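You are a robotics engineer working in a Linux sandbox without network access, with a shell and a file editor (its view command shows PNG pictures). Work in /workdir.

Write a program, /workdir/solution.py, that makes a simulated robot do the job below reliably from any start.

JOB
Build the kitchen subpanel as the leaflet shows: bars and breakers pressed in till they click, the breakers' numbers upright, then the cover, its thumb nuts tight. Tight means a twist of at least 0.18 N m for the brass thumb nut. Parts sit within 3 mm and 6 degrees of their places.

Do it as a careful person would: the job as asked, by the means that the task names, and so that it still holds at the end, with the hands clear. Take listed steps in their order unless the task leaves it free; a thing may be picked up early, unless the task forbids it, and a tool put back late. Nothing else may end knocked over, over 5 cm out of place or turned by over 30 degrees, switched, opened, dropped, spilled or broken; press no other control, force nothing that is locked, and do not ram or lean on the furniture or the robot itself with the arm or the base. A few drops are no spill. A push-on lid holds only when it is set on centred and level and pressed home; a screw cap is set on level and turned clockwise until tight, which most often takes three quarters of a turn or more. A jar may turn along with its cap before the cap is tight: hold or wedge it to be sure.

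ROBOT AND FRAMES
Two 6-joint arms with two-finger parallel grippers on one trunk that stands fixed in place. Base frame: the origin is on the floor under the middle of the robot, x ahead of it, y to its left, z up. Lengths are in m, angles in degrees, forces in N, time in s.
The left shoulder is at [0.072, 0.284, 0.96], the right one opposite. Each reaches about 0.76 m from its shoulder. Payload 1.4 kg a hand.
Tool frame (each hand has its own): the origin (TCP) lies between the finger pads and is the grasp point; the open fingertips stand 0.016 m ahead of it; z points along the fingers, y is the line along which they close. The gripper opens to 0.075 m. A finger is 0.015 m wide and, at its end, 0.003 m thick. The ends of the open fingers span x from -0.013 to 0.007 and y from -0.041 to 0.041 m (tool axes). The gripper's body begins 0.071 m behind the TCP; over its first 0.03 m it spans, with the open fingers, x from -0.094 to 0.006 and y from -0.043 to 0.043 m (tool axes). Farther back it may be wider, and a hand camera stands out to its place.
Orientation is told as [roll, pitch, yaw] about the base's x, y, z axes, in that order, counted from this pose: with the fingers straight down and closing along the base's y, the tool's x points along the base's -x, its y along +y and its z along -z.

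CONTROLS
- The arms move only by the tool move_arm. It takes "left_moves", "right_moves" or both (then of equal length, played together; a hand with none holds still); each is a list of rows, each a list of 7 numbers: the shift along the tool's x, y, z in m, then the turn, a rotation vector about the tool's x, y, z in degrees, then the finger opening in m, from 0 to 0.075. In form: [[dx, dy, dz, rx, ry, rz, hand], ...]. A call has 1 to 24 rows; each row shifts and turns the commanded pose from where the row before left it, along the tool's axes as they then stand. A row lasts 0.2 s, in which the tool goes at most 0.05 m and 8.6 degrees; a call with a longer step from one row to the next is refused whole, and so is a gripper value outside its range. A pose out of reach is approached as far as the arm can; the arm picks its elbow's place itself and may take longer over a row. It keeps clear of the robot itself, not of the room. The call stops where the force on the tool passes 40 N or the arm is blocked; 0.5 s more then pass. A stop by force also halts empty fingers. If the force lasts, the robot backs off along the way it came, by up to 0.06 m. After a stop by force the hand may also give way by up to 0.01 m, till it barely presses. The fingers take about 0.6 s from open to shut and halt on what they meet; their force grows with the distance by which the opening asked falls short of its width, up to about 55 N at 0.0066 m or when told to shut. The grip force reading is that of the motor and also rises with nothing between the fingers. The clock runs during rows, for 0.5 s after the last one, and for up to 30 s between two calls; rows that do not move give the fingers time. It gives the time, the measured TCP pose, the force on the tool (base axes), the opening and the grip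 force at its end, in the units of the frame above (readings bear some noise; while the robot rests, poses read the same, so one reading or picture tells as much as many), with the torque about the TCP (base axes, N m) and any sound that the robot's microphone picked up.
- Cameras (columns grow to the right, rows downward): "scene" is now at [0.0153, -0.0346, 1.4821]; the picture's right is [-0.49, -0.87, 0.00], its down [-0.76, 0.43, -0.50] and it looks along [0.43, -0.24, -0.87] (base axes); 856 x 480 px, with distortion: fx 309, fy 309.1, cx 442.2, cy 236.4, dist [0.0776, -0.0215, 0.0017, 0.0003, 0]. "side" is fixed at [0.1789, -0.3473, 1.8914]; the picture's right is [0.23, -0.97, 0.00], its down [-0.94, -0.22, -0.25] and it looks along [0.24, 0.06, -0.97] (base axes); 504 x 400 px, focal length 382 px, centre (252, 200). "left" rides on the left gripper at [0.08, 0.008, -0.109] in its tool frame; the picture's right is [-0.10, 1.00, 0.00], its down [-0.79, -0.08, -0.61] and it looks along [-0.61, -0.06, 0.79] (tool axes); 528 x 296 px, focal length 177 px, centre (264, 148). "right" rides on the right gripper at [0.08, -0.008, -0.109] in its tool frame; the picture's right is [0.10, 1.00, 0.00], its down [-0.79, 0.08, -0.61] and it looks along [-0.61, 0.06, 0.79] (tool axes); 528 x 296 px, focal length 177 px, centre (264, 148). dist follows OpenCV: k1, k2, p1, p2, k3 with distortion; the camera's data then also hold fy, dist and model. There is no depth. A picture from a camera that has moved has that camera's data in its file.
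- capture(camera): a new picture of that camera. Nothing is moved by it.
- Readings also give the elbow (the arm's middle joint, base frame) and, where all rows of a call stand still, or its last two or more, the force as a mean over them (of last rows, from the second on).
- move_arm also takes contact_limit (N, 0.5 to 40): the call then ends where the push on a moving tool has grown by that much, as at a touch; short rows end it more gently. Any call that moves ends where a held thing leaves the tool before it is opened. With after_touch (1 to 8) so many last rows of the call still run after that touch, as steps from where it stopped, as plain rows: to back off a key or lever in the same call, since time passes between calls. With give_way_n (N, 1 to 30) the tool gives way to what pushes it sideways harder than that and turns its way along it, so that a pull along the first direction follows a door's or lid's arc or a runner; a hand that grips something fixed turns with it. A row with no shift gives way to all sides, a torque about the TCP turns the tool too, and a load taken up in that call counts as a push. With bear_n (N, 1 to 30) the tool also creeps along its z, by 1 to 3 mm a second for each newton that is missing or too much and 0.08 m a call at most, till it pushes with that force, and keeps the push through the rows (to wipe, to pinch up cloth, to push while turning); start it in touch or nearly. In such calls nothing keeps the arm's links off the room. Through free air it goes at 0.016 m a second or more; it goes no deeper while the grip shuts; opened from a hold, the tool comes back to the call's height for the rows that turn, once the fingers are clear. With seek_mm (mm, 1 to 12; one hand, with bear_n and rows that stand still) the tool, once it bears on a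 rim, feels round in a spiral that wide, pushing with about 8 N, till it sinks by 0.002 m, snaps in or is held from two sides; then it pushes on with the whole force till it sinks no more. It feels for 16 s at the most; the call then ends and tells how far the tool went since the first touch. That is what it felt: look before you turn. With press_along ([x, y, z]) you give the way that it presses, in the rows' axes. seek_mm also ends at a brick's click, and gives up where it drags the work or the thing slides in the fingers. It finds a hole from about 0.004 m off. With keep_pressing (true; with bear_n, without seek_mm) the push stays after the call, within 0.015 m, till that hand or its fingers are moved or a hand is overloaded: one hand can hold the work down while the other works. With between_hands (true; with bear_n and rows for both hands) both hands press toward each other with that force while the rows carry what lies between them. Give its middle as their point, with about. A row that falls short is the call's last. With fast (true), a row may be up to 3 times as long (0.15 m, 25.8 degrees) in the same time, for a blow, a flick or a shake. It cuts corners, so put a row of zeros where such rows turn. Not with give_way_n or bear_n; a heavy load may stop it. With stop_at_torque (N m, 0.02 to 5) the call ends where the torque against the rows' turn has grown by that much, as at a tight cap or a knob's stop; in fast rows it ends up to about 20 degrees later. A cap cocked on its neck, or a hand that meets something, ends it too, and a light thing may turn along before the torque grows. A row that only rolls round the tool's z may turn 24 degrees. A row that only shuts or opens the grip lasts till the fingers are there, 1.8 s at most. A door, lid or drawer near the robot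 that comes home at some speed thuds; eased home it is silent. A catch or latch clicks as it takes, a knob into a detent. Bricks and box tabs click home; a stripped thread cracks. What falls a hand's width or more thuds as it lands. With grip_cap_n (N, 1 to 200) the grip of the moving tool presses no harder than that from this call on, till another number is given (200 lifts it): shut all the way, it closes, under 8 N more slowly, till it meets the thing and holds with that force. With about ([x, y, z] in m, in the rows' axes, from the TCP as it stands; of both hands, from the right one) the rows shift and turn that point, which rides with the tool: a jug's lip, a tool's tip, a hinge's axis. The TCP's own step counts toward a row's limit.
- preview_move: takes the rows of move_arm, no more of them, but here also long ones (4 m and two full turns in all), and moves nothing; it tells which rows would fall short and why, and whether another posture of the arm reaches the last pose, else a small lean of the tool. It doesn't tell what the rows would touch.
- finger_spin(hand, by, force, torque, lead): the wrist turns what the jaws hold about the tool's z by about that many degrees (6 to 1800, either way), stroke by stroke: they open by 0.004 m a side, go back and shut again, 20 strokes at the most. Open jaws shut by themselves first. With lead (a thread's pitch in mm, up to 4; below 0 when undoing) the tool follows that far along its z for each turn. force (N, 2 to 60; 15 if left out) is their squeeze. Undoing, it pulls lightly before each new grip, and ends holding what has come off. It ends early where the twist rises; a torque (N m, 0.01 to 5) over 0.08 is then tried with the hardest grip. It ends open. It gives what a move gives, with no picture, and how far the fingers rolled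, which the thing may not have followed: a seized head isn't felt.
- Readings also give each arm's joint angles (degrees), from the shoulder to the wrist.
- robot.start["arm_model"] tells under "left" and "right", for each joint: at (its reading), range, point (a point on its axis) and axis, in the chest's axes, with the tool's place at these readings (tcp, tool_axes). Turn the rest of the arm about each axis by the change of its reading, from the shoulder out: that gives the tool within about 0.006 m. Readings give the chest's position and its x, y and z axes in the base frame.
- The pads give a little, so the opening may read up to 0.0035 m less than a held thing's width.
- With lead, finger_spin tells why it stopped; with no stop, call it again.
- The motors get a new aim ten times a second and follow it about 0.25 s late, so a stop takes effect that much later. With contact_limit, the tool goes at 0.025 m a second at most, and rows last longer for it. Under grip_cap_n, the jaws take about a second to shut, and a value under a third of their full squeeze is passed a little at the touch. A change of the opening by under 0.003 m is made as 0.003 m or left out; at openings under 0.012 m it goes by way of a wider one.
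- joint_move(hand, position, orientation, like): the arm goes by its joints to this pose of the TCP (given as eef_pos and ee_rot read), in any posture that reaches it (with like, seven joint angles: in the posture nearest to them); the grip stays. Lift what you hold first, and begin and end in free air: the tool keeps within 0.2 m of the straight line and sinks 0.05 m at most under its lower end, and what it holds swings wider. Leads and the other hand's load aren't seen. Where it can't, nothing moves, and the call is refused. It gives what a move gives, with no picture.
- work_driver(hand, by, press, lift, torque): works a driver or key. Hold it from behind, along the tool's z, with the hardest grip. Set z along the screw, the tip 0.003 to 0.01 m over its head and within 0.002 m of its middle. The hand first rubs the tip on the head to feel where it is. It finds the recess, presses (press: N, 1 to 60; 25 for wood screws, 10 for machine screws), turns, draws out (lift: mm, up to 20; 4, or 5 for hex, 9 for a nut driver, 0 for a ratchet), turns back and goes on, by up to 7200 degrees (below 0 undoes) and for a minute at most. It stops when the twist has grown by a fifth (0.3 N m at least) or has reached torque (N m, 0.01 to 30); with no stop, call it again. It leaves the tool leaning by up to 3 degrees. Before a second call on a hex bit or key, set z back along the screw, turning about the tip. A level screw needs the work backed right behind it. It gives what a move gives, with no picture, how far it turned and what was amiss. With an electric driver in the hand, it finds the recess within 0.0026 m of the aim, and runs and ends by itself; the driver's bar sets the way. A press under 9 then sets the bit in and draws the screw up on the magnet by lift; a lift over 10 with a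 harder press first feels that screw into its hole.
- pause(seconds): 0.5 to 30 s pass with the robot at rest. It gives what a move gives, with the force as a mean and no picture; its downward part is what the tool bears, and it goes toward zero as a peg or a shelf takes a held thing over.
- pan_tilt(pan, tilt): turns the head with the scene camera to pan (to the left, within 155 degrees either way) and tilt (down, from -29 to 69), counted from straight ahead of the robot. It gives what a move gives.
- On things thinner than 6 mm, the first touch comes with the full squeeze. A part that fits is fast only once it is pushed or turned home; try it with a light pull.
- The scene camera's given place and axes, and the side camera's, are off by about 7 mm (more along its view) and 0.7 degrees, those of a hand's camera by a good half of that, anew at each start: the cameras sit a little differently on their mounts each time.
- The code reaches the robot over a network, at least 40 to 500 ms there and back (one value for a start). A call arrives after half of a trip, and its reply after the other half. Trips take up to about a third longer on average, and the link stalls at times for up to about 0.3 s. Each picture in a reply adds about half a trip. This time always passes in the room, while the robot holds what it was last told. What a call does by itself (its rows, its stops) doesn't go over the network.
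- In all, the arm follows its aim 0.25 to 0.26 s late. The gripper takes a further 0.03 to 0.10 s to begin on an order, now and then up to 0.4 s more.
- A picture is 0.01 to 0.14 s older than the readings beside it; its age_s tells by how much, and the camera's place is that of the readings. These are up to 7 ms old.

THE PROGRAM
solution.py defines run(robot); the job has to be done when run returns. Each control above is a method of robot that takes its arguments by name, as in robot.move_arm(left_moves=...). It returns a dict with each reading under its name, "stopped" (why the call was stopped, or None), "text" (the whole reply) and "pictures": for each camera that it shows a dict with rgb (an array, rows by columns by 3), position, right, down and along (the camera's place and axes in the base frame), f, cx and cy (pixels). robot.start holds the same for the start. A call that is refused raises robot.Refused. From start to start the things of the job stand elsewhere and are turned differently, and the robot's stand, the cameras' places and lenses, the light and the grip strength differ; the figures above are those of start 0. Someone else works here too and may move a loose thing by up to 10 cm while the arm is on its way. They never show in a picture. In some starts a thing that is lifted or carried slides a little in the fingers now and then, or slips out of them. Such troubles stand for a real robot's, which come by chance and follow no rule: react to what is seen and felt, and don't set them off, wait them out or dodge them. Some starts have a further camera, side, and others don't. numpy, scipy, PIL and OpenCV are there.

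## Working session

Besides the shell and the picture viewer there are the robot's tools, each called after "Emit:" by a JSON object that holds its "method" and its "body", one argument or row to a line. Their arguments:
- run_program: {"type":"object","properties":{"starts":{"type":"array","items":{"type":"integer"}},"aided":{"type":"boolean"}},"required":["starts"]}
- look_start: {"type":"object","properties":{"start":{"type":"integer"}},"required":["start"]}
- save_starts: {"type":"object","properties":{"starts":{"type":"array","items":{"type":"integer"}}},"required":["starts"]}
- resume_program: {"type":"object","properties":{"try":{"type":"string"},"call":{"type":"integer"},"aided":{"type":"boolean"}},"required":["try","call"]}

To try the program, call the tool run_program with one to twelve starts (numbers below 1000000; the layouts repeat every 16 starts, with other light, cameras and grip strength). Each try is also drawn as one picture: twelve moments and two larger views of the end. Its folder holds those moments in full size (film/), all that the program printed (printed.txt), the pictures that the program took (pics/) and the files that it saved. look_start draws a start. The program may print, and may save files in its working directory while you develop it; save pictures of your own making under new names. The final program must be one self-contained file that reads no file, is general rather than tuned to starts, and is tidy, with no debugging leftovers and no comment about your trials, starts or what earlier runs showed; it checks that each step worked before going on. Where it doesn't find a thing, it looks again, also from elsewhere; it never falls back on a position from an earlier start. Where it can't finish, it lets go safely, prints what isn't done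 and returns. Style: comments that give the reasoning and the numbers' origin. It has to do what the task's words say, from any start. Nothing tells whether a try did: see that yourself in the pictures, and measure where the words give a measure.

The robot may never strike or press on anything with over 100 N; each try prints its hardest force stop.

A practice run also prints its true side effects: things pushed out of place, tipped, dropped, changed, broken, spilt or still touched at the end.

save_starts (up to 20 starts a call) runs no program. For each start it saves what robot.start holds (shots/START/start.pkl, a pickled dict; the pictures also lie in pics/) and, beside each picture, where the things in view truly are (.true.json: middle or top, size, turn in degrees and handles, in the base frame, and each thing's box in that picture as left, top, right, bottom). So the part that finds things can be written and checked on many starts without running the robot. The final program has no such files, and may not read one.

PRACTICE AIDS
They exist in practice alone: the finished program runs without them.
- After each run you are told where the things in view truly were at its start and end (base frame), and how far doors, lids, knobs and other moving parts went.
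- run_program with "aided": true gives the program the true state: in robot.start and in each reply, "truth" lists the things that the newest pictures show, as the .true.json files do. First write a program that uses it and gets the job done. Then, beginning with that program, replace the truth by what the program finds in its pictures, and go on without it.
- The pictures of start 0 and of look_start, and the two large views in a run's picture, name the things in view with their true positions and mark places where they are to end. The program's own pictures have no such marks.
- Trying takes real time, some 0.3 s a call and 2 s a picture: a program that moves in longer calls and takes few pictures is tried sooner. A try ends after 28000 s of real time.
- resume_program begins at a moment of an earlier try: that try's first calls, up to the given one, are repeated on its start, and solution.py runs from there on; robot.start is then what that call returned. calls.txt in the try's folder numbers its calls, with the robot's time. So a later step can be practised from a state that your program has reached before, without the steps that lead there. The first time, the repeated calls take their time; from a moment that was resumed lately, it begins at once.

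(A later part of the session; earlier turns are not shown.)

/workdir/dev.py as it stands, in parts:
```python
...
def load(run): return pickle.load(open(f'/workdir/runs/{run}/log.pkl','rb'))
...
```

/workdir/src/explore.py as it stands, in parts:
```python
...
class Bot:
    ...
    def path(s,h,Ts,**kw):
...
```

```bash
cd /workdir && ls && ls src runs && wc -l src/*.py && cat src/kin.py src/cam.py
```

```text
ba0.py
boxfits.pkl
boxfits2.pkl
boxfits3.pkl
dev.py
fitbox.py
mont.py
pics
runs
shots
solution.py
src
start0
t1.py
t2.py
t_kin.py
up.py
v
zoom.py
runs:
002_start15
003_start15
004_start0
005_start0
005_start15
006_start15
007_start15

src:
__pycache__
cam.py
edges.py
explore.py
hand.py
kin.py
parts.py
shapes.py
   42 src/cam.py
  148 src/edges.py
   69 src/explore.py
   26 src/hand.py
   98 src/kin.py
   24 src/parts.py
  119 src/shapes.py
  526 total
import numpy as np
import cv2
from scipy.spatial.transform import Rotation

rad = np.radians


def rot(axis, angle):
    """Rotation matrix (or a stack of them) about axis 0, 1 or 2."""
    angle = np.asarray(angle, float)
    R = np.zeros(angle.shape + (3, 3))
    i, j = (axis + 1) % 3, (axis + 2) % 3
    R[..., axis, axis] = 1
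    R[..., i, i] = R[..., j, j] = np.cos(angle)
    R[..., j, i] = np.sin(angle)
    R[..., i, j] = -np.sin(angle)
    return R


def pose(p=(0, 0, 0), R=None):
    p = np.asarray(p, float)
    R = np.eye(3) if R is None else np.asarray(R, float)
    T = np.zeros(np.broadcast_shapes(p.shape[:-1], R.shape[:-2]) + (4, 4))
    T[..., :3, :3], T[..., :3, 3], T[..., 3, 3] = R, p, 1
    return T


def inv(T):
    Rt = np.swapaxes(T[..., :3, :3], -1, -2)
    return pose(-(Rt @ T[..., :3, 3:])[..., 0], Rt)


def apply(T, P):
    return np.asarray(P, float) @ np.swapaxes(T[..., :3, :3], -1, -2) + (T[:3, 3] if T.ndim == 2 else T[..., None, :3, 3])


def expm(v):
    return cv2.Rodrigues(np.asarray(v, float))[0]


def logm(R):
    return Rotation.from_matrix(R).as_rotvec()


def twist(v):
    return pose(v[:3], expm(v[3:6]))


DOWN = np.diag([-1.0, 1.0, -1.0])
BASE = {"left": np.array([0.06, 0.3, 0.96]), "right": np.array([0.06, -0.3, 0.96])}
SHOULDER, UPPER, FORE, WRIST, HAND, CRANK = 0.02, 0.264, (0.245, 0.06), 0.074, 0.1663, 0.044
LOW = rad([-148, -88, -88, -178, -88, -118])
HIGH = rad([148, 118, 85, -2, 88, 118])


def joints_of(hand, reading):
    q = np.asarray(reading, float)
    s = 1 if hand == "right" else -1
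    return rad([s * q[0], q[1], q[3] - 90, q[4] - 90, -s * (q[5] - 90), -s * q[6]])


def chain(hand, a):
    """Frames of the six joints and of the tool."""
    a = np.asarray(a, float)
    steps = [(BASE[hand], 2), ((SHOULDER, 0, 0), 1), ((0, 0, UPPER), 1), ((FORE[0], 0, FORE[1]), 1),
             ((0, 0, -WRIST), 0), ((0, 0, 0), 2)]
    T, out = np.eye(4), []
    for k, (p, axis) in enumerate(steps):
        T = T @ pose(p, rot(axis, a[..., k]))
        out.append(T)
    return out + [T @ pose((-CRANK, 0, -HAND), DOWN)]


def forward(hand, a):
    return chain(hand, a)[-1]


def inverse(hand, T):
    """Joint angles for tool poses, and the reach left over in m (below 0: out of reach)."""
    R = T[..., :3, :3] @ DOWN
    W = T[..., :3, 3] + R @ np.array([CRANK, 0, HAND]) - BASE[hand]
    a1 = np.arctan2(W[..., 1], W[..., 0])
    M = rot(2, -a1) @ R
    a5 = -np.arcsin(np.clip(M[..., 1, 2], -1, 1))
    phi = np.arctan2(M[..., 0, 2], M[..., 2, 2])
    a6 = np.arctan2(M[..., 1, 0], M[..., 1, 1])
    r = np.hypot(W[..., 0], W[..., 1]) - SHOULDER + WRIST * np.sin(phi)
    z = W[..., 2] + WRIST * np.cos(phi)
    fore, d = np.hypot(*FORE), np.hypot(r, z)
    bend = np.arccos(np.clip((d * d - UPPER ** 2 - fore ** 2) / (2 * UPPER * fore), -1, 1))
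    a2 = np.arctan2(r, z) - np.arctan2(fore * np.sin(bend), UPPER + fore * np.cos(bend))
    a3 = bend - np.arctan2(*FORE)
    return np.stack([a1, a2, a3, phi - a2 - a3, a5, a6], -1), UPPER + fore - d


def tool_pose(reply, hand):
    R = Rotation.from_euler("xyz", reply[hand + "_ee_rot"], degrees=True).as_matrix() @ DOWN
    return pose(reply[hand + "_eef_pos"], R)
from kin import *


class Camera:
    """A picture with its lens and its pose T (camera to base)."""

    def __init__(self, picture):
        self.rgb = picture["rgb"]
        u, _, v = np.linalg.svd(np.c_[picture["right"], picture["down"], picture["along"]])
        self.T = pose(picture["position"], u @ v)
        self.f = np.array([picture["f"], picture.get("fy", picture["f"])], float)
        self.c = np.array([picture["cx"], picture["cy"]], float) - 0.5
        self.dist = np.array(picture.get("dist", np.zeros(5)), float)
        self.h, self.w = self.rgb.shape[:2]
        self.image = self.rgb.astype(np.float32)
        self.hidden = np.zeros((self.h, self.w), np.float32)

    def pixels(self, Q):
        """Pixels of points given in the camera's own frame."""
        z = np.maximum(Q[..., 2], 1e-3)
        x, y = Q[..., 0] / z, Q[..., 1] / z
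        if self.dist.any():
            k1, k2, p1, p2, k3 = self.dist
            r2 = np.minimum(x * x + y * y, 3.5)
            g = 1 + r2 * (k1 + r2 * (k2 + r2 * k3))
            x, y = x * g + 2 * p1 * x * y + p2 * (r2 + 2 * x * x), y * g + 2 * p2 * x * y + p1 * (r2 + 2 * y * y)
        return np.stack([x, y], -1) * self.f + self.c

    def project(self, P):
        return self.pixels(apply(inv(self.T), P))

    def rays(self, uv):
        """Directions in the base frame through pixels."""
        uv = np.asarray(uv, float)
        xy = (uv - self.c) / self.f
        if self.dist.any():
            xy = cv2.undistortPoints(xy.reshape(-1, 1, 2), np.eye(3), self.dist).reshape(uv.shape)
        return np.concatenate([xy, np.ones(uv.shape[:-1] + (1,))], -1) @ self.T[:3, :3].T

    def on_plane(self, uv, z):
        d = self.rays(uv)
        return self.T[:3, 3] + d * ((z - self.T[2, 3]) / np.minimum(d[..., 2], -1e-3))[..., None]
```

```bash
cd /workdir && cat src/shapes.py src/edges.py src/hand.py src/parts.py
```

```text
from cam import *

# Typical colours (RGB) of top-lit faces; they only give each edge its expected contrast.
PAINT = dict(bench=(135, 112, 88), steel=(140, 145, 155), wall=(105, 110, 120), floor=(85, 88, 95), black=(55, 55, 57),
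             copper=(215, 125, 70), body=(68, 68, 70), red=(190, 60, 60), blue=(60, 100, 170), green=(60, 130, 65),
             white=(205, 205, 200), brass=(190, 150, 50), tin=(170, 170, 172), yellow=(215, 170, 30), hole=(45, 40, 35))
PAINTS = list(PAINT)
COLOURS = np.array(list(PAINT.values()), float)


def block(paint, x, y, z, axis=-1):
    """A box by its spans in mm (one number: that far either way); with axis, the cylinder inside it."""
    spans = np.array([(-s, s) if np.isscalar(s) else sorted(s) for s in (x, y, z)]) / 1000
    return spans[:, 0], spans[:, 1], PAINTS.index(paint), axis


def disc(paint, x, y, r, z):
    return block(paint, (x - r, x + r), (y - r, y + r), z, 2)


def frame(paint, x, y, z, width):
    """Four blocks that make a rim with these outer spans."""
    (x0, x1), (y0, y1) = [(-s, s) if np.isscalar(s) else sorted(s) for s in (x, y)]
    return [block(paint, (x0, x0 + width), (y0, y1), z), block(paint, (x1 - width, x1), (y0, y1), z),
            block(paint, (x0 + width, x1 - width), (y0, y0 + width), z),
            block(paint, (x0 + width, x1 - width), (y1 - width, y1), z)]


class Shape:
    """A rigid thing made of blocks, with points along the edges that a camera can see."""

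    def __init__(self, blocks, step=0.003):
        self.lo, self.hi, self.paint, self.axis = (np.array(v) for v in zip(*blocks))
        self.low, self.high = self.lo.min(0), self.hi.max(0)
        points, tangents, across, owner = [], [], [], []
        for n, (lo, hi, _, axis) in enumerate(blocks):
            for k in range(3) if axis < 0 else [axis]:
                i, j = (k + 1) % 3, (k + 2) % 3
                I, J, K = np.eye(3)[[i, j, k]]
                if axis < 0:
                    count = int((hi[k] - lo[k]) / step + 0.25)
                    rows = [(a * I + b * J + (lo[k] + (hi[k] - lo[k]) * (m + 0.5) / count) * K, K, I)
                            for m in range(count) for a in (lo[i], hi[i]) for b in (lo[j], hi[j])]
                else:
                    r, mid = (hi[i] - lo[i]) / 2, (lo + hi) / 2 * (1 - K)
                    turns = np.linspace(0, 2 * np.pi, max(8, int(2 * np.pi * r / step)), endpoint=False)
                    rows = [(mid + r * (np.cos(a) * I + np.sin(a) * J) + h * K, np.cos(a) * J - np.sin(a) * I, K)
                            for a in turns for h in ([lo[k], hi[k]] if hi[k] - lo[k] > 0.0012 else [(lo[k] + hi[k]) / 2])]
                for p, t, u in rows:
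                    points.append(p), tangents.append(t), across.append(u), owner.append(n)
        P, D, U = np.array(points), np.array(tangents), np.array(across)
        # An edge is real where the four quadrants around it are neither all filled nor one flat face of one paint.
        V = np.cross(D, U)
        q = np.array([self.paint_at(P + 4e-5 * (a * U + b * V)) for a, b in ((1, 1), (1, -1), (-1, -1), (-1, 1))])
        flat = ((q[0] == q[1]) & (q[2] == q[3])) | ((q[0] == q[3]) & (q[1] == q[2]))
        keep = ~flat & (q < 0).any(0)
        keep &= np.isin(np.arange(len(P)), np.unique(np.c_[P * 2000, np.abs(D) * 9].round(), axis=0, return_index=True)[1])
        self.points, self.tangents, self.owner = P[keep], D[keep], np.array(owner)[keep]

    def paint_at(self, P):
        out = np.full(len(P), -1)
        for lo, hi, paint, axis in zip(self.lo, self.hi, self.paint, self.axis):
            u = np.abs(2 * P - lo - hi) / (hi - lo)
            inside = (u < 1).all(1)
            if axis >= 0:
                inside &= (u * u).sum(1) - u[:, axis] ** 2 < 1
            out[inside] = paint
        return out

    def edges(self, eye):
        """Edge points with their directions, and the outlines of upright cylinders as seen from eye."""
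        P, D, owner = [self.points], [self.tangents], [self.owner]
        for n in np.nonzero((self.axis == 2) & (self.hi[:, 2] - self.lo[:, 2] > 0.004))[0]:
            lo, hi = self.lo[n], self.hi[n]
            mid, r = (lo + hi) / 2, (hi[0] - lo[0]) / 2
            d = eye[:2] - mid[:2]
            half = np.arccos(min(1.0, r / np.linalg.norm(d)))
            for a in np.arctan2(d[1], d[0]) + np.array([-half, half]):
                z = np.arange(lo[2] + 0.002, hi[2] - 0.001, 0.002)
                P.append(np.c_[np.tile(mid[:2] + r * np.array([np.cos(a), np.sin(a)]), (len(z), 1)), z])
                D.append(np.tile([0.0, 0, 1], (len(z), 1))), owner.append(np.full(len(z), n))
        return np.concatenate(P), np.concatenate(D), np.concatenate(owner)

    def cast(self, origin, rays):
        """Per ray: the distance to the first block, its paint and the normal there."""
        dist, paint, normal = np.full(len(rays), np.inf), np.full(len(rays), -1), np.zeros(rays.shape)
        w = 1 / np.where(np.abs(rays) < 1e-9, 1e-9, rays)
        a, b = (self.low - origin) * w, (self.high - origin) * w
        near = np.nonzero(np.maximum(np.minimum(a, b).max(1), 0) < np.maximum(a, b).min(1))[0]
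        if not len(near):
            return dist, paint, normal
        d, w = rays[near], w[near]
        a, b = (self.lo - origin)[:, None] * w, (self.hi - origin)[:, None] * w
        enter, leave = np.minimum(a, b), np.maximum(a, b)
        for n in np.nonzero(self.axis >= 0)[0]:
            ij = [k for k in range(3) if k != self.axis[n]]
            o, r = (origin - (self.lo[n] + self.hi[n]) / 2)[ij], (self.hi[n] - self.lo[n])[ij[0]] / 2
            A, B = (d[:, ij] ** 2).sum(1) + 1e-12, d[:, ij] @ o
            root = B * B - A * (o @ o - r * r)
            s = np.where(root > 0, np.sqrt(np.abs(root)), -1.0)
            enter[n][:, ij], leave[n][:, ij] = ((-B - s) / A)[:, None], ((-B + s) / A)[:, None]
        t = np.maximum(np.maximum(enter[..., 0], enter[..., 1]), enter[..., 2])
        t[(t > np.minimum(np.minimum(leave[..., 0], leave[..., 1]), leave[..., 2])) | (t < 0)] = np.inf
        first, rows = t.argmin(0), np.arange(len(near))
        face = enter[first, rows].argmax(1)
        dist[near], paint[near] = t[first, rows], self.paint[first]
        normal[near, face] = -np.sign(d[rows, face])
        return dist, paint, normal


def cast(origin, rays, things, bench):
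    """Casts rays into (shape, pose) pairs on the bench: distance, paint, upward part of the normal, index of the thing."""
    dist = np.where(rays[:, 2] < 0, (bench - 0.002 - origin[2]) / np.minimum(rays[:, 2], -1e-9), 9.0)
    paint, up, which = np.zeros(len(rays), int), np.ones(len(rays)), np.full(len(rays), -1)
    for k, (shape, T) in enumerate(things):
        t, p, n = shape.cast((origin - T[:3, 3]) @ T[:3, :3], rays @ T[:3, :3])
        hit = t < dist
        dist[hit], paint[hit], up[hit], which[hit] = t[hit], p[hit], n[hit] @ T[2, :3], k
    return dist, paint, up, which
from shapes import *


def sample(image, uv):
    """Bilinear samples of an image at pixel positions."""
    flat = np.asarray(uv, np.float32).reshape(-1, 2)
    padded = np.zeros((-(-len(flat) // 1024) * 1024, 2), np.float32)
    padded[:len(flat)] = flat
    out = cv2.remap(image, padded.reshape(-1, 1024, 2), None, cv2.INTER_LINEAR, borderMode=cv2.BORDER_REPLICATE)
    return out.reshape(len(padded), -1)[:len(flat)].reshape(uv.shape[:-1] + image.shape[2:])


class Edges:
    """The visible edge points of some of the things in a picture, and how they move with the poses."""

    def __init__(self, cam, things, tracked, bench):
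        eye, found = cam.T[:3, 3], []
        for k in tracked:
            shape, T = things[k]
            P, D, owner = shape.edges(apply(inv(T), eye))
            found.append((P, apply(T, P), D @ T[:3, :3].T, np.full(len(P), k), owner))
        P, X, D, which, owner = (np.concatenate(v) for v in zip(*found))
        Q = apply(inv(cam.T), X)
        uv = cam.pixels(Q)
        t = cam.project(X + 0.001 * D) - uv
        length = np.linalg.norm(t, axis=1) + 1e-9
        ok = (Q[:, 2] > 0.03) & (uv > 3).all(1) & (uv < (cam.w - 4, cam.h - 4)).all(1)
        ok &= length > 0.3 * 0.001 * cam.f[0] / np.maximum(Q[:, 2], 0.03)
        ok[ok] = sample(cam.hidden, uv[ok]) == 0
        rays = X[ok] - eye
        reach = np.linalg.norm(rays, axis=1)
        ok[ok] = cast(eye, rays / reach[:, None], things, bench)[0] > reach - 0.0008
        self.cam, self.things = cam, things
        self.P, self.Q, self.uv, self.which, self.owner = P[ok], Q[ok], uv[ok], which[ok], owner[ok]
        self.tangent = t[ok] / length[ok, None]
        self.normal = self.tangent[:, ::-1] * (-1, 1)
        self.count = len(self.uv)
        if self.count:
            sides, paints = [], []
            for s in (-0.6, 0.6):
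                _, paint, up, _ = cast(eye, cam.rays(self.uv + s * self.normal), things, bench)
                sides.append(COLOURS[paint] * (0.62 + 0.38 * np.maximum(up, 0))[:, None]), paints.append(paint)
            self.paints, self.sides = np.array(paints).T, np.stack(sides, 1)
            # Light changes a face's brightness by a third or so, its hue hardly: trust the hue part of a contrast more.
            contrast = sides[1] - sides[0]
            grey = contrast.mean(1, keepdims=True)
            doubt = 0.3 * np.hypot(sides[0].mean(1), sides[1].mean(1))[:, None]
            trust = grey ** 2 / (grey ** 2 + doubt ** 2)
            expected = 2.5 * (contrast - grey) + grey * trust
            size = np.linalg.norm(expected, axis=1, keepdims=True) + 1e-6
            self.expected, self.sure = expected / size, (size ** 2 / (size ** 2 + 15 ** 2))[:, 0]

    def slopes(self, moved):
        """Pixels across each edge per twist: six columns for the camera, then six for each moved thing."""
        g = np.stack([((self.cam.pixels(self.Q + 1e-5 * e) - self.uv) * self.normal).sum(1) / 1e-5 for e in np.eye(3)], 1)
        columns = [-g, -np.cross(self.Q, g)]
        for k in moved:
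            h = g @ (self.cam.T[:3, :3].T @ self.things[k][1][:3, :3]) * (self.which == k)[:, None]
            columns += [h, np.cross(self.P, h)]
        return np.concatenate(columns, 1)

    def responses(self, reach):
        """How much the picture looks like each edge at half-pixel steps across it."""
        s = np.arange(-2 * reach - 2, 2 * reach + 3) / 2
        at = self.uv[:, None] + s[:, None] * self.normal[:, None]
        lines = [sample(self.cam.image, at + k * self.tangent[:, None]) for k in (-1.2, 0, 1.2)]
        profile = sum(lines) / 3
        g = (profile[:, 3:-1] - profile[:, 1:-3]) * 0.6 + (profile[:, 4:] - profile[:, :-4]) * 0.2
        lengthwise = np.linalg.norm((lines[2] - lines[0])[:, 2:-2], axis=2) / 2.4
        g = 2 * g - g.mean(2, keepdims=True)
        size = np.linalg.norm(g, axis=2)
        signed = np.maximum((g * self.expected[:, None]).sum(2), 0)
        strength = self.sure[:, None] * signed + (1 - self.sure[:, None]) * 0.7 * size
        strength *= size ** 2 / (size ** 2 + 3 * lengthwise ** 2 + 1)
        outside = (at < 0).any(2) | (at > (self.cam.w - 1, self.cam.h - 1)).any(2) | (sample(self.cam.hidden, at) > 0)
        strength[outside[:, 2:-2]] = 0
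        return strength

    def peaks(self, reach):
        """Per edge: the offset (pixels) of the best nearby response, and a weight from 0 to 1 for its clearness."""
        r = self.responses(reach + 1)
        mid = r[:, 1:-1]
        s = (np.arange(mid.shape[1]) - (mid.shape[1] - 1) / 2) / 2
        score = np.where((mid >= r[:, :-2]) & (mid > r[:, 2:]), mid / (mid + 12) * np.exp(-0.5 * (s / (0.6 * reach)) ** 2), 0)
        k, rows = score.argmax(1), np.arange(self.count)
        a, b, c = r[rows, k], r[rows, k + 1], r[rows, k + 2]
        offset = s[k] + 0.25 * (a - c) / np.minimum(a - 2 * b + c, -1e-6)
        good = score[rows, k] > 0
        return np.where(good, offset, 0), good * b * b / (b * b + 8 ** 2)


def search(table, slopes, mean, root, rng):
    """The twist mean + root @ z, z standard normal, that puts the edges on the best responses."""
    table = table / (table + 10)
    peak = np.maximum(table - cv2.blur(table, (13, 1)), 0)
    gain = 1 / np.sqrt(len(table)) * 6
    A, b, rows = (2 * slopes @ root).T.astype(np.float32), 2 * slopes @ mean + (table.shape[1] - 1) / 2, np.arange(len(table))
    pixels = np.sqrt((A ** 2).mean(1)) / 2 + 1e-6
    # Directions that move the edges alike are mixed, so that the steps stay even in the picture.
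    spread, axes = np.linalg.eigh(A @ A.T / 4 / len(table))
    z = np.r_[np.zeros((1, len(pixels))), rng.normal(size=(3000, len(pixels)))]
    for blur in (3.0, 2.2, 1.6, 1.2, 0.8, 0.6, 0.4):
        smooth = np.pad(cv2.GaussianBlur(peak, (0, 1), blur * 1.5) * (1 + blur), ((0, 0), (1, 1)))
        cells = np.clip(z.astype(np.float32) @ A + (b + 1.5).astype(np.float32), 0, smooth.shape[1] - 1).astype(np.int32)
        score = gain * smooth.ravel()[cells + rows * smooth.shape[1]].sum(1) - 0.5 * (z * z).sum(1)
        best = z[np.argsort(-score)[:60]]
        steps = rng.normal(size=(1200, len(pixels))) * np.minimum(0.4 * blur / np.sqrt(np.abs(spread) + 1e-9), 0.3) @ axes.T
        z = np.r_[best, np.tile(best, (20, 1)) + steps]
    return mean + root @ best[0]


class Fit:
    """Moves the camera and the moved things (indices) till the tracked things' edges lie on the picture's.

    root: the prior's spread; the twists of camera and things are root @ z with z standard normal."""

    def __init__(self, cam, things, tracked, moved, root, bench, wide=True):
        rng = np.random.default_rng(0)
        start, self.things = (cam.T, list(things)), list(things)
        self.x, self.count, self.share = np.zeros(len(root)), 0, np.zeros(len(things))
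        self.spread = root @ root.T
        for stage, reach in enumerate(([None, None] if wide else [3]) + [2, 2, 1.5]):
            e = Edges(cam, self.things, tracked, bench)
            if e.count < 8:
                break
            J = e.slopes(moved)
            if reach is None:
                some = rng.permutation(e.count)[:500]
                width = int(np.clip(3 * np.percentile(np.linalg.norm(J @ root, axis=1), 80), 3, 30))
                if stage == 1 and np.abs(J @ self.x).max() < 4:
                    continue
                self.x = self.x + search(e.responses(width)[some].astype(np.float32), J[some], -self.x, root, rng)
            else:
                offset, clear = e.peaks(reach)
                A, b, x = J @ root, offset + J @ self.x, self.x
                for scale in (0.5 * reach, 0.35 * reach, 0.3 * reach):
                    miss = b - J @ x
                    w = clear / (1 + (miss / scale) ** 2) ** 2
                    # Neighbouring points share their errors: count each as good to one pixel only.
                    H = A.T @ (A * w[:, None]) + np.eye(A.shape[1])
                    x = root @ np.linalg.solve(H, A.T @ (w * b))
                self.x, self.spread, self.count, self.edges = x, root @ np.linalg.solve(H, root.T), e.count, e
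                self.miss, self.weight = b - J @ x, w
                hit = clear * (np.abs(self.miss) < 1)
                self.share = np.bincount(e.which, hit, len(things)) / np.maximum(np.bincount(e.which, minlength=len(things)), 1)
            cam.T = start[0] @ twist(self.x[:6])
            for n, k in enumerate(moved):
                self.things[k] = (things[k][0], things[k][1] @ twist(self.x[6 * n + 6:6 * n + 12]))
from edges import *

# A finger from tip to root: z, its x span and its thickness (tool axes, m), measured in pictures of the gripper.
FINGER = np.array([(16, -5, 3, 2), (0, -13, 5, 4), (-15, -22, 5, 8), (-30, -33, 6, 14), (-45, -50, 6, 22), (-58, -80, 6, 29),
                   (-72, -94, 6, 29)]) / 1000


def mount(hand):
    """The hand camera's nominal pose in the tool frame."""
    s = 1 if hand == "right" else -1
    u, _, v = np.linalg.svd([[0.0975 * s, -0.787, -0.6093], [0.9952, 0.077 * s, 0.0597 * s], [0, -0.612, 0.7908]])
    return pose((0.08, -0.008 * s, -0.109), u @ v)


def hide_gripper(cam, to_tool, width):
    """Marks the pixels that the gripper covers in its own camera's picture."""
    mask, back = np.zeros((cam.h, cam.w), np.uint8), inv(to_tool)
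    solids = [[(x, y, z) for x in (-0.094, 0.006) for y in (-0.045, 0.045) for z in (-0.068, -0.1)],
              [(x, y, z) for x in (-0.094, 0.006) for y in (-width / 2 - 0.029, 0.047 - width / 2) for z in (-0.058, -0.072)]]
    for side in (-1, 1):
        rings = [[(x, side * (width / 2 + y), z) for x in (x0, x1) for y in (0, thick)] for z, x0, x1, thick in FINGER]
        solids += [a + b for a, b in zip(rings, rings[1:])]
    for corners in solids:
        cv2.fillConvexPoly(mask, cv2.convexHull(cam.pixels(apply(back, corners)).round().astype(np.int32)), 1)
    mask[235:] = 1
    cam.hidden = cv2.dilate(mask, np.ones((5, 5), np.uint8)).astype(np.float32)
from hand import *

# The box, measured in close pictures (mm). Its frame: middle of its foot, x away from the robot, y to the left.
PITCH, TRAY_FLOOR, POCKET_FLOOR, RIM = 25.4, 14, 22, 62
STUDS = [(x, y) for x in (82, -82) for y in (132, -132)]
POCKETS = [(68, 0, 50), (-68, 58, 35), (-68, -58, 35)]  # middle, and half the length of its bar


def box_blocks():
    blocks = frame("wall", 100, 150, (0, RIM - 0.1), 3) + frame("steel", 100, 150, (RIM - 0.1, RIM), 3)
    blocks += [block("floor", 97, 147, (0, 3)), block("black", 43, 131.6, (3, TRAY_FLOOR))]
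    blocks += frame("black", 43, 131.6, (TRAY_FLOOR, 17.5), 4.4) + frame("black", 43, 131.6, (17.5, 20.3), 0.6)
    for x, y in STUDS:
        sx, sy = np.sign(x), np.sign(y)
        blocks += [block("steel", (67 * sx, 97 * sx), (117 * sy, 147 * sy), (RIM - 2, RIM)), disc("tin", x, y, 2.8, (RIM, 78))]
    for x, y, half in POCKETS:
        xs, ys = (x - 10.8, x + 10.8), (y - half - 4, y + half + 4)
        blocks += [block("black", xs, ys, (3, POCKET_FLOOR))]
        blocks += frame("black", xs, ys, (POCKET_FLOOR, 24.5), 3.3) + frame("black", xs, ys, (24.5, 27.5), 0.6)
    blocks += [block("copper", (3.8, 24.2), 125.4, (TRAY_FLOOR, TRAY_FLOOR + 0.3))]
    return blocks + [block("copper", 22.5, (y - 0.8, y + 0.8), (TRAY_FLOOR, 26.7)) for y in (np.arange(10) - 4.5) * PITCH]


BOX = Shape(box_blocks(), 0.004)
```

```bash
cd /workdir && cat src/explore.py dev.py solution.py mont.py zoom.py
```

```text
import sys, pickle
sys.path.insert(0,'/workdir/src')
from kin import *
np.set_printoptions(precision=4,suppress=True,linewidth=160)
def mount(h):
    s=1 if h=='right' else -1
    R=np.array([[0.0975*s,-0.787,-0.6093],[0.9952,0.077*s,0.0597*s],[0,-0.612,0.7908]])
    u,_,v=np.linalg.svd(R)
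    return pose((0.08,-0.008*s,-0.109),u@v)
HULL=np.array([[x,y,z] for x in(-0.013,0.007) for y in(-.041,.041) for z in (0.016,)]+[[x,y,z] for x in(-.094,.006) for y in(-.05,.05) for z in(-.071,-.1)]+[[.1,y,z] for y in(-.03,.03) for z in (-.09,-.13)])
class Bot:
    def __init__(s,robot):
        s.r=robot;s.last=robot.start;s.log=[];s.w={'left':s.last['left_gripper_width'],'right':s.last['right_gripper_width']}
        s.w={h:min(.075,w) for h,w in s.w.items()}
    def T(s,h): return tool_pose(s.last,h)
    def q(s,h): return joints_of(h,s.last[h+'_joint angles'])
    def path(s,h,Ts,**kw):
        rows=[];P=s.T(h)
        for T in Ts:
            D=inv(P)@T;P=T
            rows.append(list(D[:3,3])+list(np.degrees(logm(D[:3,:3])))+[s.w[h]])
        for i in range(0,len(rows),24):
            s.last=s.r.move_arm(**{h+'_moves':[[float(x) for x in r] for r in rows[i:i+24]]},**kw)
            if s.last['stopped']: print('stopped',s.last['stopped']);break
        return s.last
    def line(s,h,T,v=0.03,w=7,**kw):
        P=s.T(h);d=T[:3,3]-P[:3,3];r=logm(P[:3,:3].T@T[:3,:3])
        n=int(max(np.linalg.norm(d)/v,np.degrees(np.linalg.norm(r))/w))+1
        return s.path(h,[pose(P[:3,3]+d*k/n,P[:3,:3]@expm(r*k/n)) for k in range(1,n+1)],**kw)
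    def joints(s,h,a):
        a0=inverse(h,s.T(h))[0]
        for n in range(1,200):
            Ts=forward(h,a0+np.linspace(0,1,n+1)[:,None]*(a-a0));D=inv(Ts[:-1])@Ts[1:]
            if np.linalg.norm(D[:,:3,3],axis=1).max()<.045 and np.linalg.norm(logm(D[:,:3,:3]),axis=1).max()<rad(8): break
        return s.path(h,Ts[1:])
    def go(s,h,T,zmin=.86):
        a=inverse(h,T)[0];a0=s.q(h)
        Ts=forward(h,a0+np.linspace(0,1,20)[:,None]*(a-a0))
        low=apply(Ts,HULL)[...,2].min(1)
        if low.min()<min(low[0],low[-1])-.005 or (low.min()<zmin and np.linalg.norm(Ts[0,:3,3]-Ts[-1,:3,3])>.06):
            def up(a):
                a=a.copy()
                while apply(forward(h,a),HULL)[:,2].min()<zmin+.04: a[1]-=.02;a[3]=min(a[3]+.02,HIGH[3])
                return a
            s.joints(h,up(a0));s.joints(h,up(a))
        return s.joints(h,a)
    def grip(s,h,w,**kw):
        s.w[h]=w
        s.last=s.r.move_arm(**{h+'_moves':[[0,0,0,0,0,0,w]]},**kw);return s.last
    def shot(s,cam,tag=''):
        r=s.r.capture(camera=cam);p=r['pictures'][cam]
        s.log.append(dict(cam=cam,tag=tag,pic=p,last={k:v for k,v in s.last.items() if k!='pictures'},truth=r.get('truth')))
        pickle.dump(s.log,open('log.pkl','wb'));return p
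    def park(s,h):
        s.go(h,forward(h,rad([65 if h=='left' else -65,-10,10,-5,0,0])))
def view(h,target,eye,zmin,rng=np.random.default_rng(0),px=(264,80),xmax=.78):
    """tool pose whose camera is near eye and sees target near px"""
    best=None
    eye=np.array(eye,float)+rng.normal(0,1,(30000,3))*rng.uniform(0,.05,(30000,1));d=np.array(target)-eye;d/=np.linalg.norm(d,axis=1)[:,None]
    u=rng.normal(0,1,d.shape);u-=d*(u*d).sum(1)[:,None];u/=np.linalg.norm(u,axis=1)[:,None]
    F=np.stack([u,np.cross(d,u),d],-1)
    c=np.array([(px[0]-264)/177,(px[1]-148)/177,1]);c/=np.linalg.norm(c);x=np.array([1.,0,0]);x-=c*(c@x);x/=np.linalg.norm(x)
    T=pose(eye,F@np.c_[x,np.cross(c,x),c].T)@inv(mount(h))
    a,m=inverse(h,T);H=apply(T,HULL)
    ok=(m>.01)&(a>LOW+.05).all(1)&(a<HIGH-.05).all(1)&(H[...,2].min(1)>zmin)&(H[...,0].max(1)<xmax)&(chain(h,a)[3][:,2,3]>zmin+.05)
    if not ok.any(): return None
    e0=eye.mean(0)
    cost=np.linalg.norm(eye-e0,axis=1)+.01*np.abs(a[:,5])+.01*np.abs(a[:,4])+1e3*~ok
    return T[cost.argmin()]
import sys,pickle,time
sys.path.insert(0,'/workdir/src')
from parts import *
from mont import mont
np.set_printoptions(precision=4,suppress=True,linewidth=170)
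def load(run): return pickle.load(open(f'/workdir/runs/{run}/log.pkl','rb'))
def camof(e,grow=7):
    c=Camera(e['pic']);h=e['cam']
    if h in('left','right'):
        hide_gripper(c,mount(h),e['last'][h+'_gripper_width']);c.hidden=cv2.dilate(c.hidden,np.ones((grow,grow)))
    return c
def draw(c,e,s=2,crop=None,miss=None,g=.65,label=''):
    l,t,r,b=crop or (0,0,c.w,c.h)
    im=cv2.resize(c.rgb[t:b,l:r,::-1],None,fx=s,fy=s,interpolation=cv2.INTER_CUBIC);im=(255*(im/255.)**g).astype('uint8')
    for i,u in enumerate(e.uv if e is not None else []):
        col=(0,255,0) if miss is None or miss[i] else (255,0,255)
        cv2.circle(im,tuple(((u-(l,t)+.5)*s*8-4).round().astype(int)),6,col,-1,cv2.LINE_AA,3)
    cv2.putText(im,label,(5,im.shape[0]-8),0,.6,(0,255,255),2)
    return im
def good(f): return (np.abs(f.miss)<1)&(f.weight>.15)
def refine(make,G,views,fixed=(),rounds=4,step=.003,prior=2.,reach=2.5,others=None):
    """views: list of [cam,T] ; make(G)->blocks ; adjusts params and camera poses"""
    keys=[k for k in G if k not in fixed];G=dict(G)
    for it in range(rounds):
        B=make(G);S=Shape(B,step);d=[]
        for k in keys:
            B2=make({**G,k:G[k]+.01});d.append((np.array([b[0] for b in B2])-S.lo,np.array([b[1] for b in B2])-S.hi))
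        H=np.eye(len(keys))/prior**2;g=np.zeros(len(keys));sh=[]
        for c,T in views:
            f=Fit(c,[(S,T)],[0],[],np.diag([.002]*3+[.01]*3),T[2,3]-.2 if others else .73,wide=False)
            if f.count<30: continue
            e=Edges(c,[(S,T)],[0],T[2,3]-.2 if others else .73);J=e.slopes([0]);off,cl=e.peaks(reach if it<rounds-2 else 1.5)
            u=(e.P-S.lo[e.owner])/(S.hi-S.lo)[e.owner]
            Jp=np.stack([((a[e.owner]*(1-u)+b[e.owner]*u)*J[:,6:9]).sum(1)/.01 for a,b in d],1)
            w=cl/(1+(off/(1.5 if it<rounds-2 else .7))**2);Jc=J[:,:6]
            M=np.linalg.inv(Jc.T@(Jc*w[:,None])+np.eye(6)*1e2);X=Jp.T@(Jc*w[:,None])
            H+=Jp.T@(Jp*w[:,None])-X@M@X.T;g+=Jp.T@(w*off)-X@M@(Jc.T@(w*off));sh.append(f.share[0])
        dx=np.linalg.solve(H,g)
        for k,v in zip(keys,dx): G[k]=round(G[k]+float(v),2)
    print(np.mean(sh),G);print({k:round(float(s),2) for k,s in zip(keys,np.sqrt(np.diag(np.linalg.inv(H)))) if s>.15})
    return G
import sys
sys.path.insert(0,'/workdir/src')
from explore import *
def run(robot):
    b=Bot(robot)
    b.park('right')
    h='left'
    T=pose((.53,.03,.86),rot(2,rad(-25))@rot(1,rad(-25))@DOWN)
    b.go(h,T);b.shot(h,'rep');b.last=robot.pause(seconds=2);b.shot(h,'rep')
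    def step(d,n=1):
        R=b.T(h)[:3,:3];b.last=robot.move_arm(left_moves=[[*(R.T@d/n).tolist(),0,0,0,.075]]*n)
    for ax,tag in ((np.array([.45,.89,0]),'tan'),(np.array([.89,-.45,0]),'rad'),(np.array([0,0,1.]),'z')):
        for s in [1]*4+[-1]*8+[1]*4:
            step(ax*s*.002);b.shot(h,tag)
    for v in (1,8):
      for d in ((.03,0,0),(-.03,0,0),(0,.03,0),(0,-.03,0),(0,0,.03),(0,0,-.02)):
        step(np.array(d),v);step(-np.array(d),v);b.shot(h,'ret%d'%v)
import sys,pickle,cv2,numpy as np
# mont.py run out scale cols prefix...
def mont(ims,cols):
    h=max(i.shape[0] for i in ims);w=max(i.shape[1] for i in ims)
    W=np.zeros((h*((len(ims)+cols-1)//cols),w*cols,3),np.uint8)
    for k,i in enumerate(ims): W[k//cols*h:k//cols*h+i.shape[0],k%cols*w:k%cols*w+i.shape[1]]=i
    return W
if __name__=='__main__':
    L=pickle.load(open(sys.argv[1]+'/log.pkl','rb'));s=float(sys.argv[3]);ims=[]
    for k,e in enumerate(L):
        if any(e['tag'].startswith(p) or p==str(k) for p in sys.argv[5:]):
            im=cv2.resize(e['pic']['rgb'][...,::-1],None,fx=s,fy=s,interpolation=cv2.INTER_CUBIC)
            cv2.putText(im,'%d %s'%(k,e['tag']),(5,im.shape[0]-8),0,.6,(0,255,255),2);ims.append(im)
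    cv2.imwrite(sys.argv[2],mont(ims,int(sys.argv[4])))
import sys,pickle,cv2,numpy as np
from mont import mont
def zoom(rgb,l,t,r,b,s,g=.55,grid=20):
    im=cv2.resize(rgb[t:b,l:r,::-1],None,fx=s,fy=s,interpolation=cv2.INTER_CUBIC)
    im=(255*(im/255.)**g).astype('uint8')
    if grid:
      for x in range((l+grid-1)//grid*grid,r,grid):
        X=int((x-l+.5)*s);cv2.line(im,(X,0),(X,8),(0,255,255));cv2.putText(im,str(x),(X-12,20),0,.4,(0,255,255))
      for y in range((t+grid-1)//grid*grid,b,grid):
        Y=int((y-t+.5)*s);cv2.line(im,(0,Y),(8,Y),(0,255,255));cv2.putText(im,str(y),(10,Y+4),0,.4,(0,255,255))
    return im
if __name__=='__main__':
    L=pickle.load(open(sys.argv[1]+'/log.pkl','rb'));s=float(sys.argv[2]);ims=[]
    for a in sys.argv[4:]:
        k,l,t,r,b=map(int,a.split(','));ims.append(zoom(L[k]['pic']['rgb'],l,t,r,b,s))
    cv2.imwrite('v/a.png',mont(ims,int(sys.argv[3])))
```

View /workdir/start0/pics/000_scene.png

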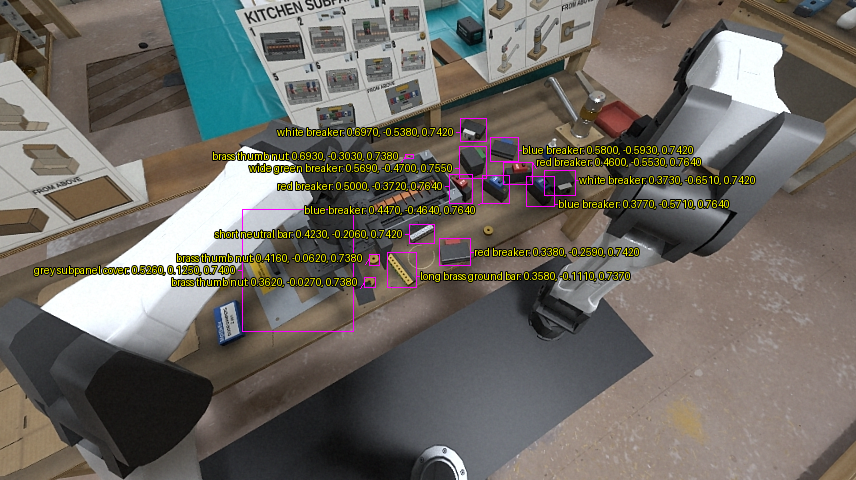

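```bash
cd /workdir && python -c "
import json,pickle
t=json.load(open('start0/pics/000_side.true.json')) if __import__('os').path.exists('start0/pics/000_side.true.json') else None
import glob;print(glob.glob('shots/0/*'),glob.glob('shots/0/pics/*'))
from dev import *
L=load('004_start0');print([(k,e['cam'],e['tag']) for k,e in enumerate(L)])
L=load('006_start15');print([(k,e['cam'],e['tag']) for k,e in enumerate(L)])
for t in L[1]['truth']: print(t)
"
```

```text
['shots/0/start.pkl', 'shots/0/pics'] ['shots/0/pics/000_scene.png', 'shots/0/pics/000_left.json', 'shots/0/pics/000_left.png', 'shots/0/pics/000_side.true.json', 'shots/0/pics/000_scene.json', 'shots/0/pics/000_scene.true.json', 'shots/0/pics/000_right.true.json', 'shots/0/pics/000_right.png', 'shots/0/pics/000_left.true.json', 'shots/0/pics/000_side.json', 'shots/0/pics/000_right.json', 'shots/0/pics/000_side.png']
[(0, 'scene', 'all'), (1, 'right', 'box0'), (2, 'right', 'box1'), (3, 'right', 'box2'), (4, 'right', 'box3'), (5, 'right', 'box4'), (6, 'right', 'boxpart0'), (7, 'right', 'boxpart1'), (8, 'right', 'boxpart2'), (9, 'right', 'boxpart3'), (10, 'right', 'boxpart4'), (11, 'right', 'blue0'), (12, 'right', 'blue1'), (13, 'right', 'blue2'), (14, 'right', 'blue3'), (15, 'right', 'blue4'), (16, 'right', 'red0'), (17, 'right', 'red1'), (18, 'right', 'red2'), (19, 'right', 'bar0'), (20, 'right', 'bar1'), (21, 'right', 'bar2')]
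[(0, 'scene', 'all'), (1, 'right', 'own75'), (2, 'right', 'own50'), (3, 'right', 'own25'), (4, 'right', 'own12'), (5, 'right', 'own0'), (6, 'right', 'own75'), (7, 'left', 'side'), (8, 'left', 'front'), (9, 'left', 'front shut'), (10, 'left', 'back'), (11, 'left', 'cover0'), (12, 'left', 'cover1'), (13, 'left', 'cover2'), (14, 'left', 'bar0'), (15, 'left', 'bar1'), (16, 'left', 'bar2'), (17, 'left', 'nut0'), (18, 'left', 'nut1'), (19, 'left', 'cal'), (20, 'left', 'cal'), (21, 'left', 'cal'), (22, 'left', 'cal'), (23, 'left', 'cal'), (24, 'left', 'cal'), (25, 'left', 'cal'), (26, 'left', 'cal'), (27, 'left', 'cal'), (28, 'left', 'cal'), (29, 'left', 'cal'), (30, 'left', 'cal'), (31, 'left', 'cal'), (32, 'left', 'cal'), (33, 'left', 'cal'), (34, 'left', 'cal'), (35, 'right', 'cal'), (36, 'right', 'cal'), (37, 'right', 'cal'), (38, 'right', 'cal'), (39, 'right', 'cal'), (40, 'right', 'cal'), (41, 'right', 'cal'), (42, 'right', 'cal'), (43, 'right', 'cal'), (44, 'right', 'cal'), (45, 'right', 'cal'), (46, 'right', 'cal'), (47, 'right', 'cal'), (48, 'right', 'cal'), (49, 'right', 'cal'), (50, 'right', 'cal')]Traceback (most recent call last):
  File "<string>", line 8, in <module>
    for t in L[1]['truth']: print(t)
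             ~~~~^^^^^^^^^
TypeError: 'NoneType' object is not iterable
```

```bash
cd /workdir && python mont.py runs/004_start0 v/a.png 1.5 2 blue red && python -c "
import json
for t in json.load(open('shots/0/pics/000_side.true.json')): print(t)
" | cut -c1-300; cat runs/004_start0/printed.txt | tail -5; ls runs/004_start0
```

```text
time_s
things
red1 [ 0.1962 -0.2336  0.8902]
red2 [ 0.4458 -0.2655  0.9404]
bar0 [ 0.3596 -0.144   0.9522]
bar1 [ 0.2791 -0.1415  0.9192]
bar2 [ 0.3732 -0.266   0.8987]
calls.txt
film
film.png
log.pkl
pics
printed.txt
solution.py
```

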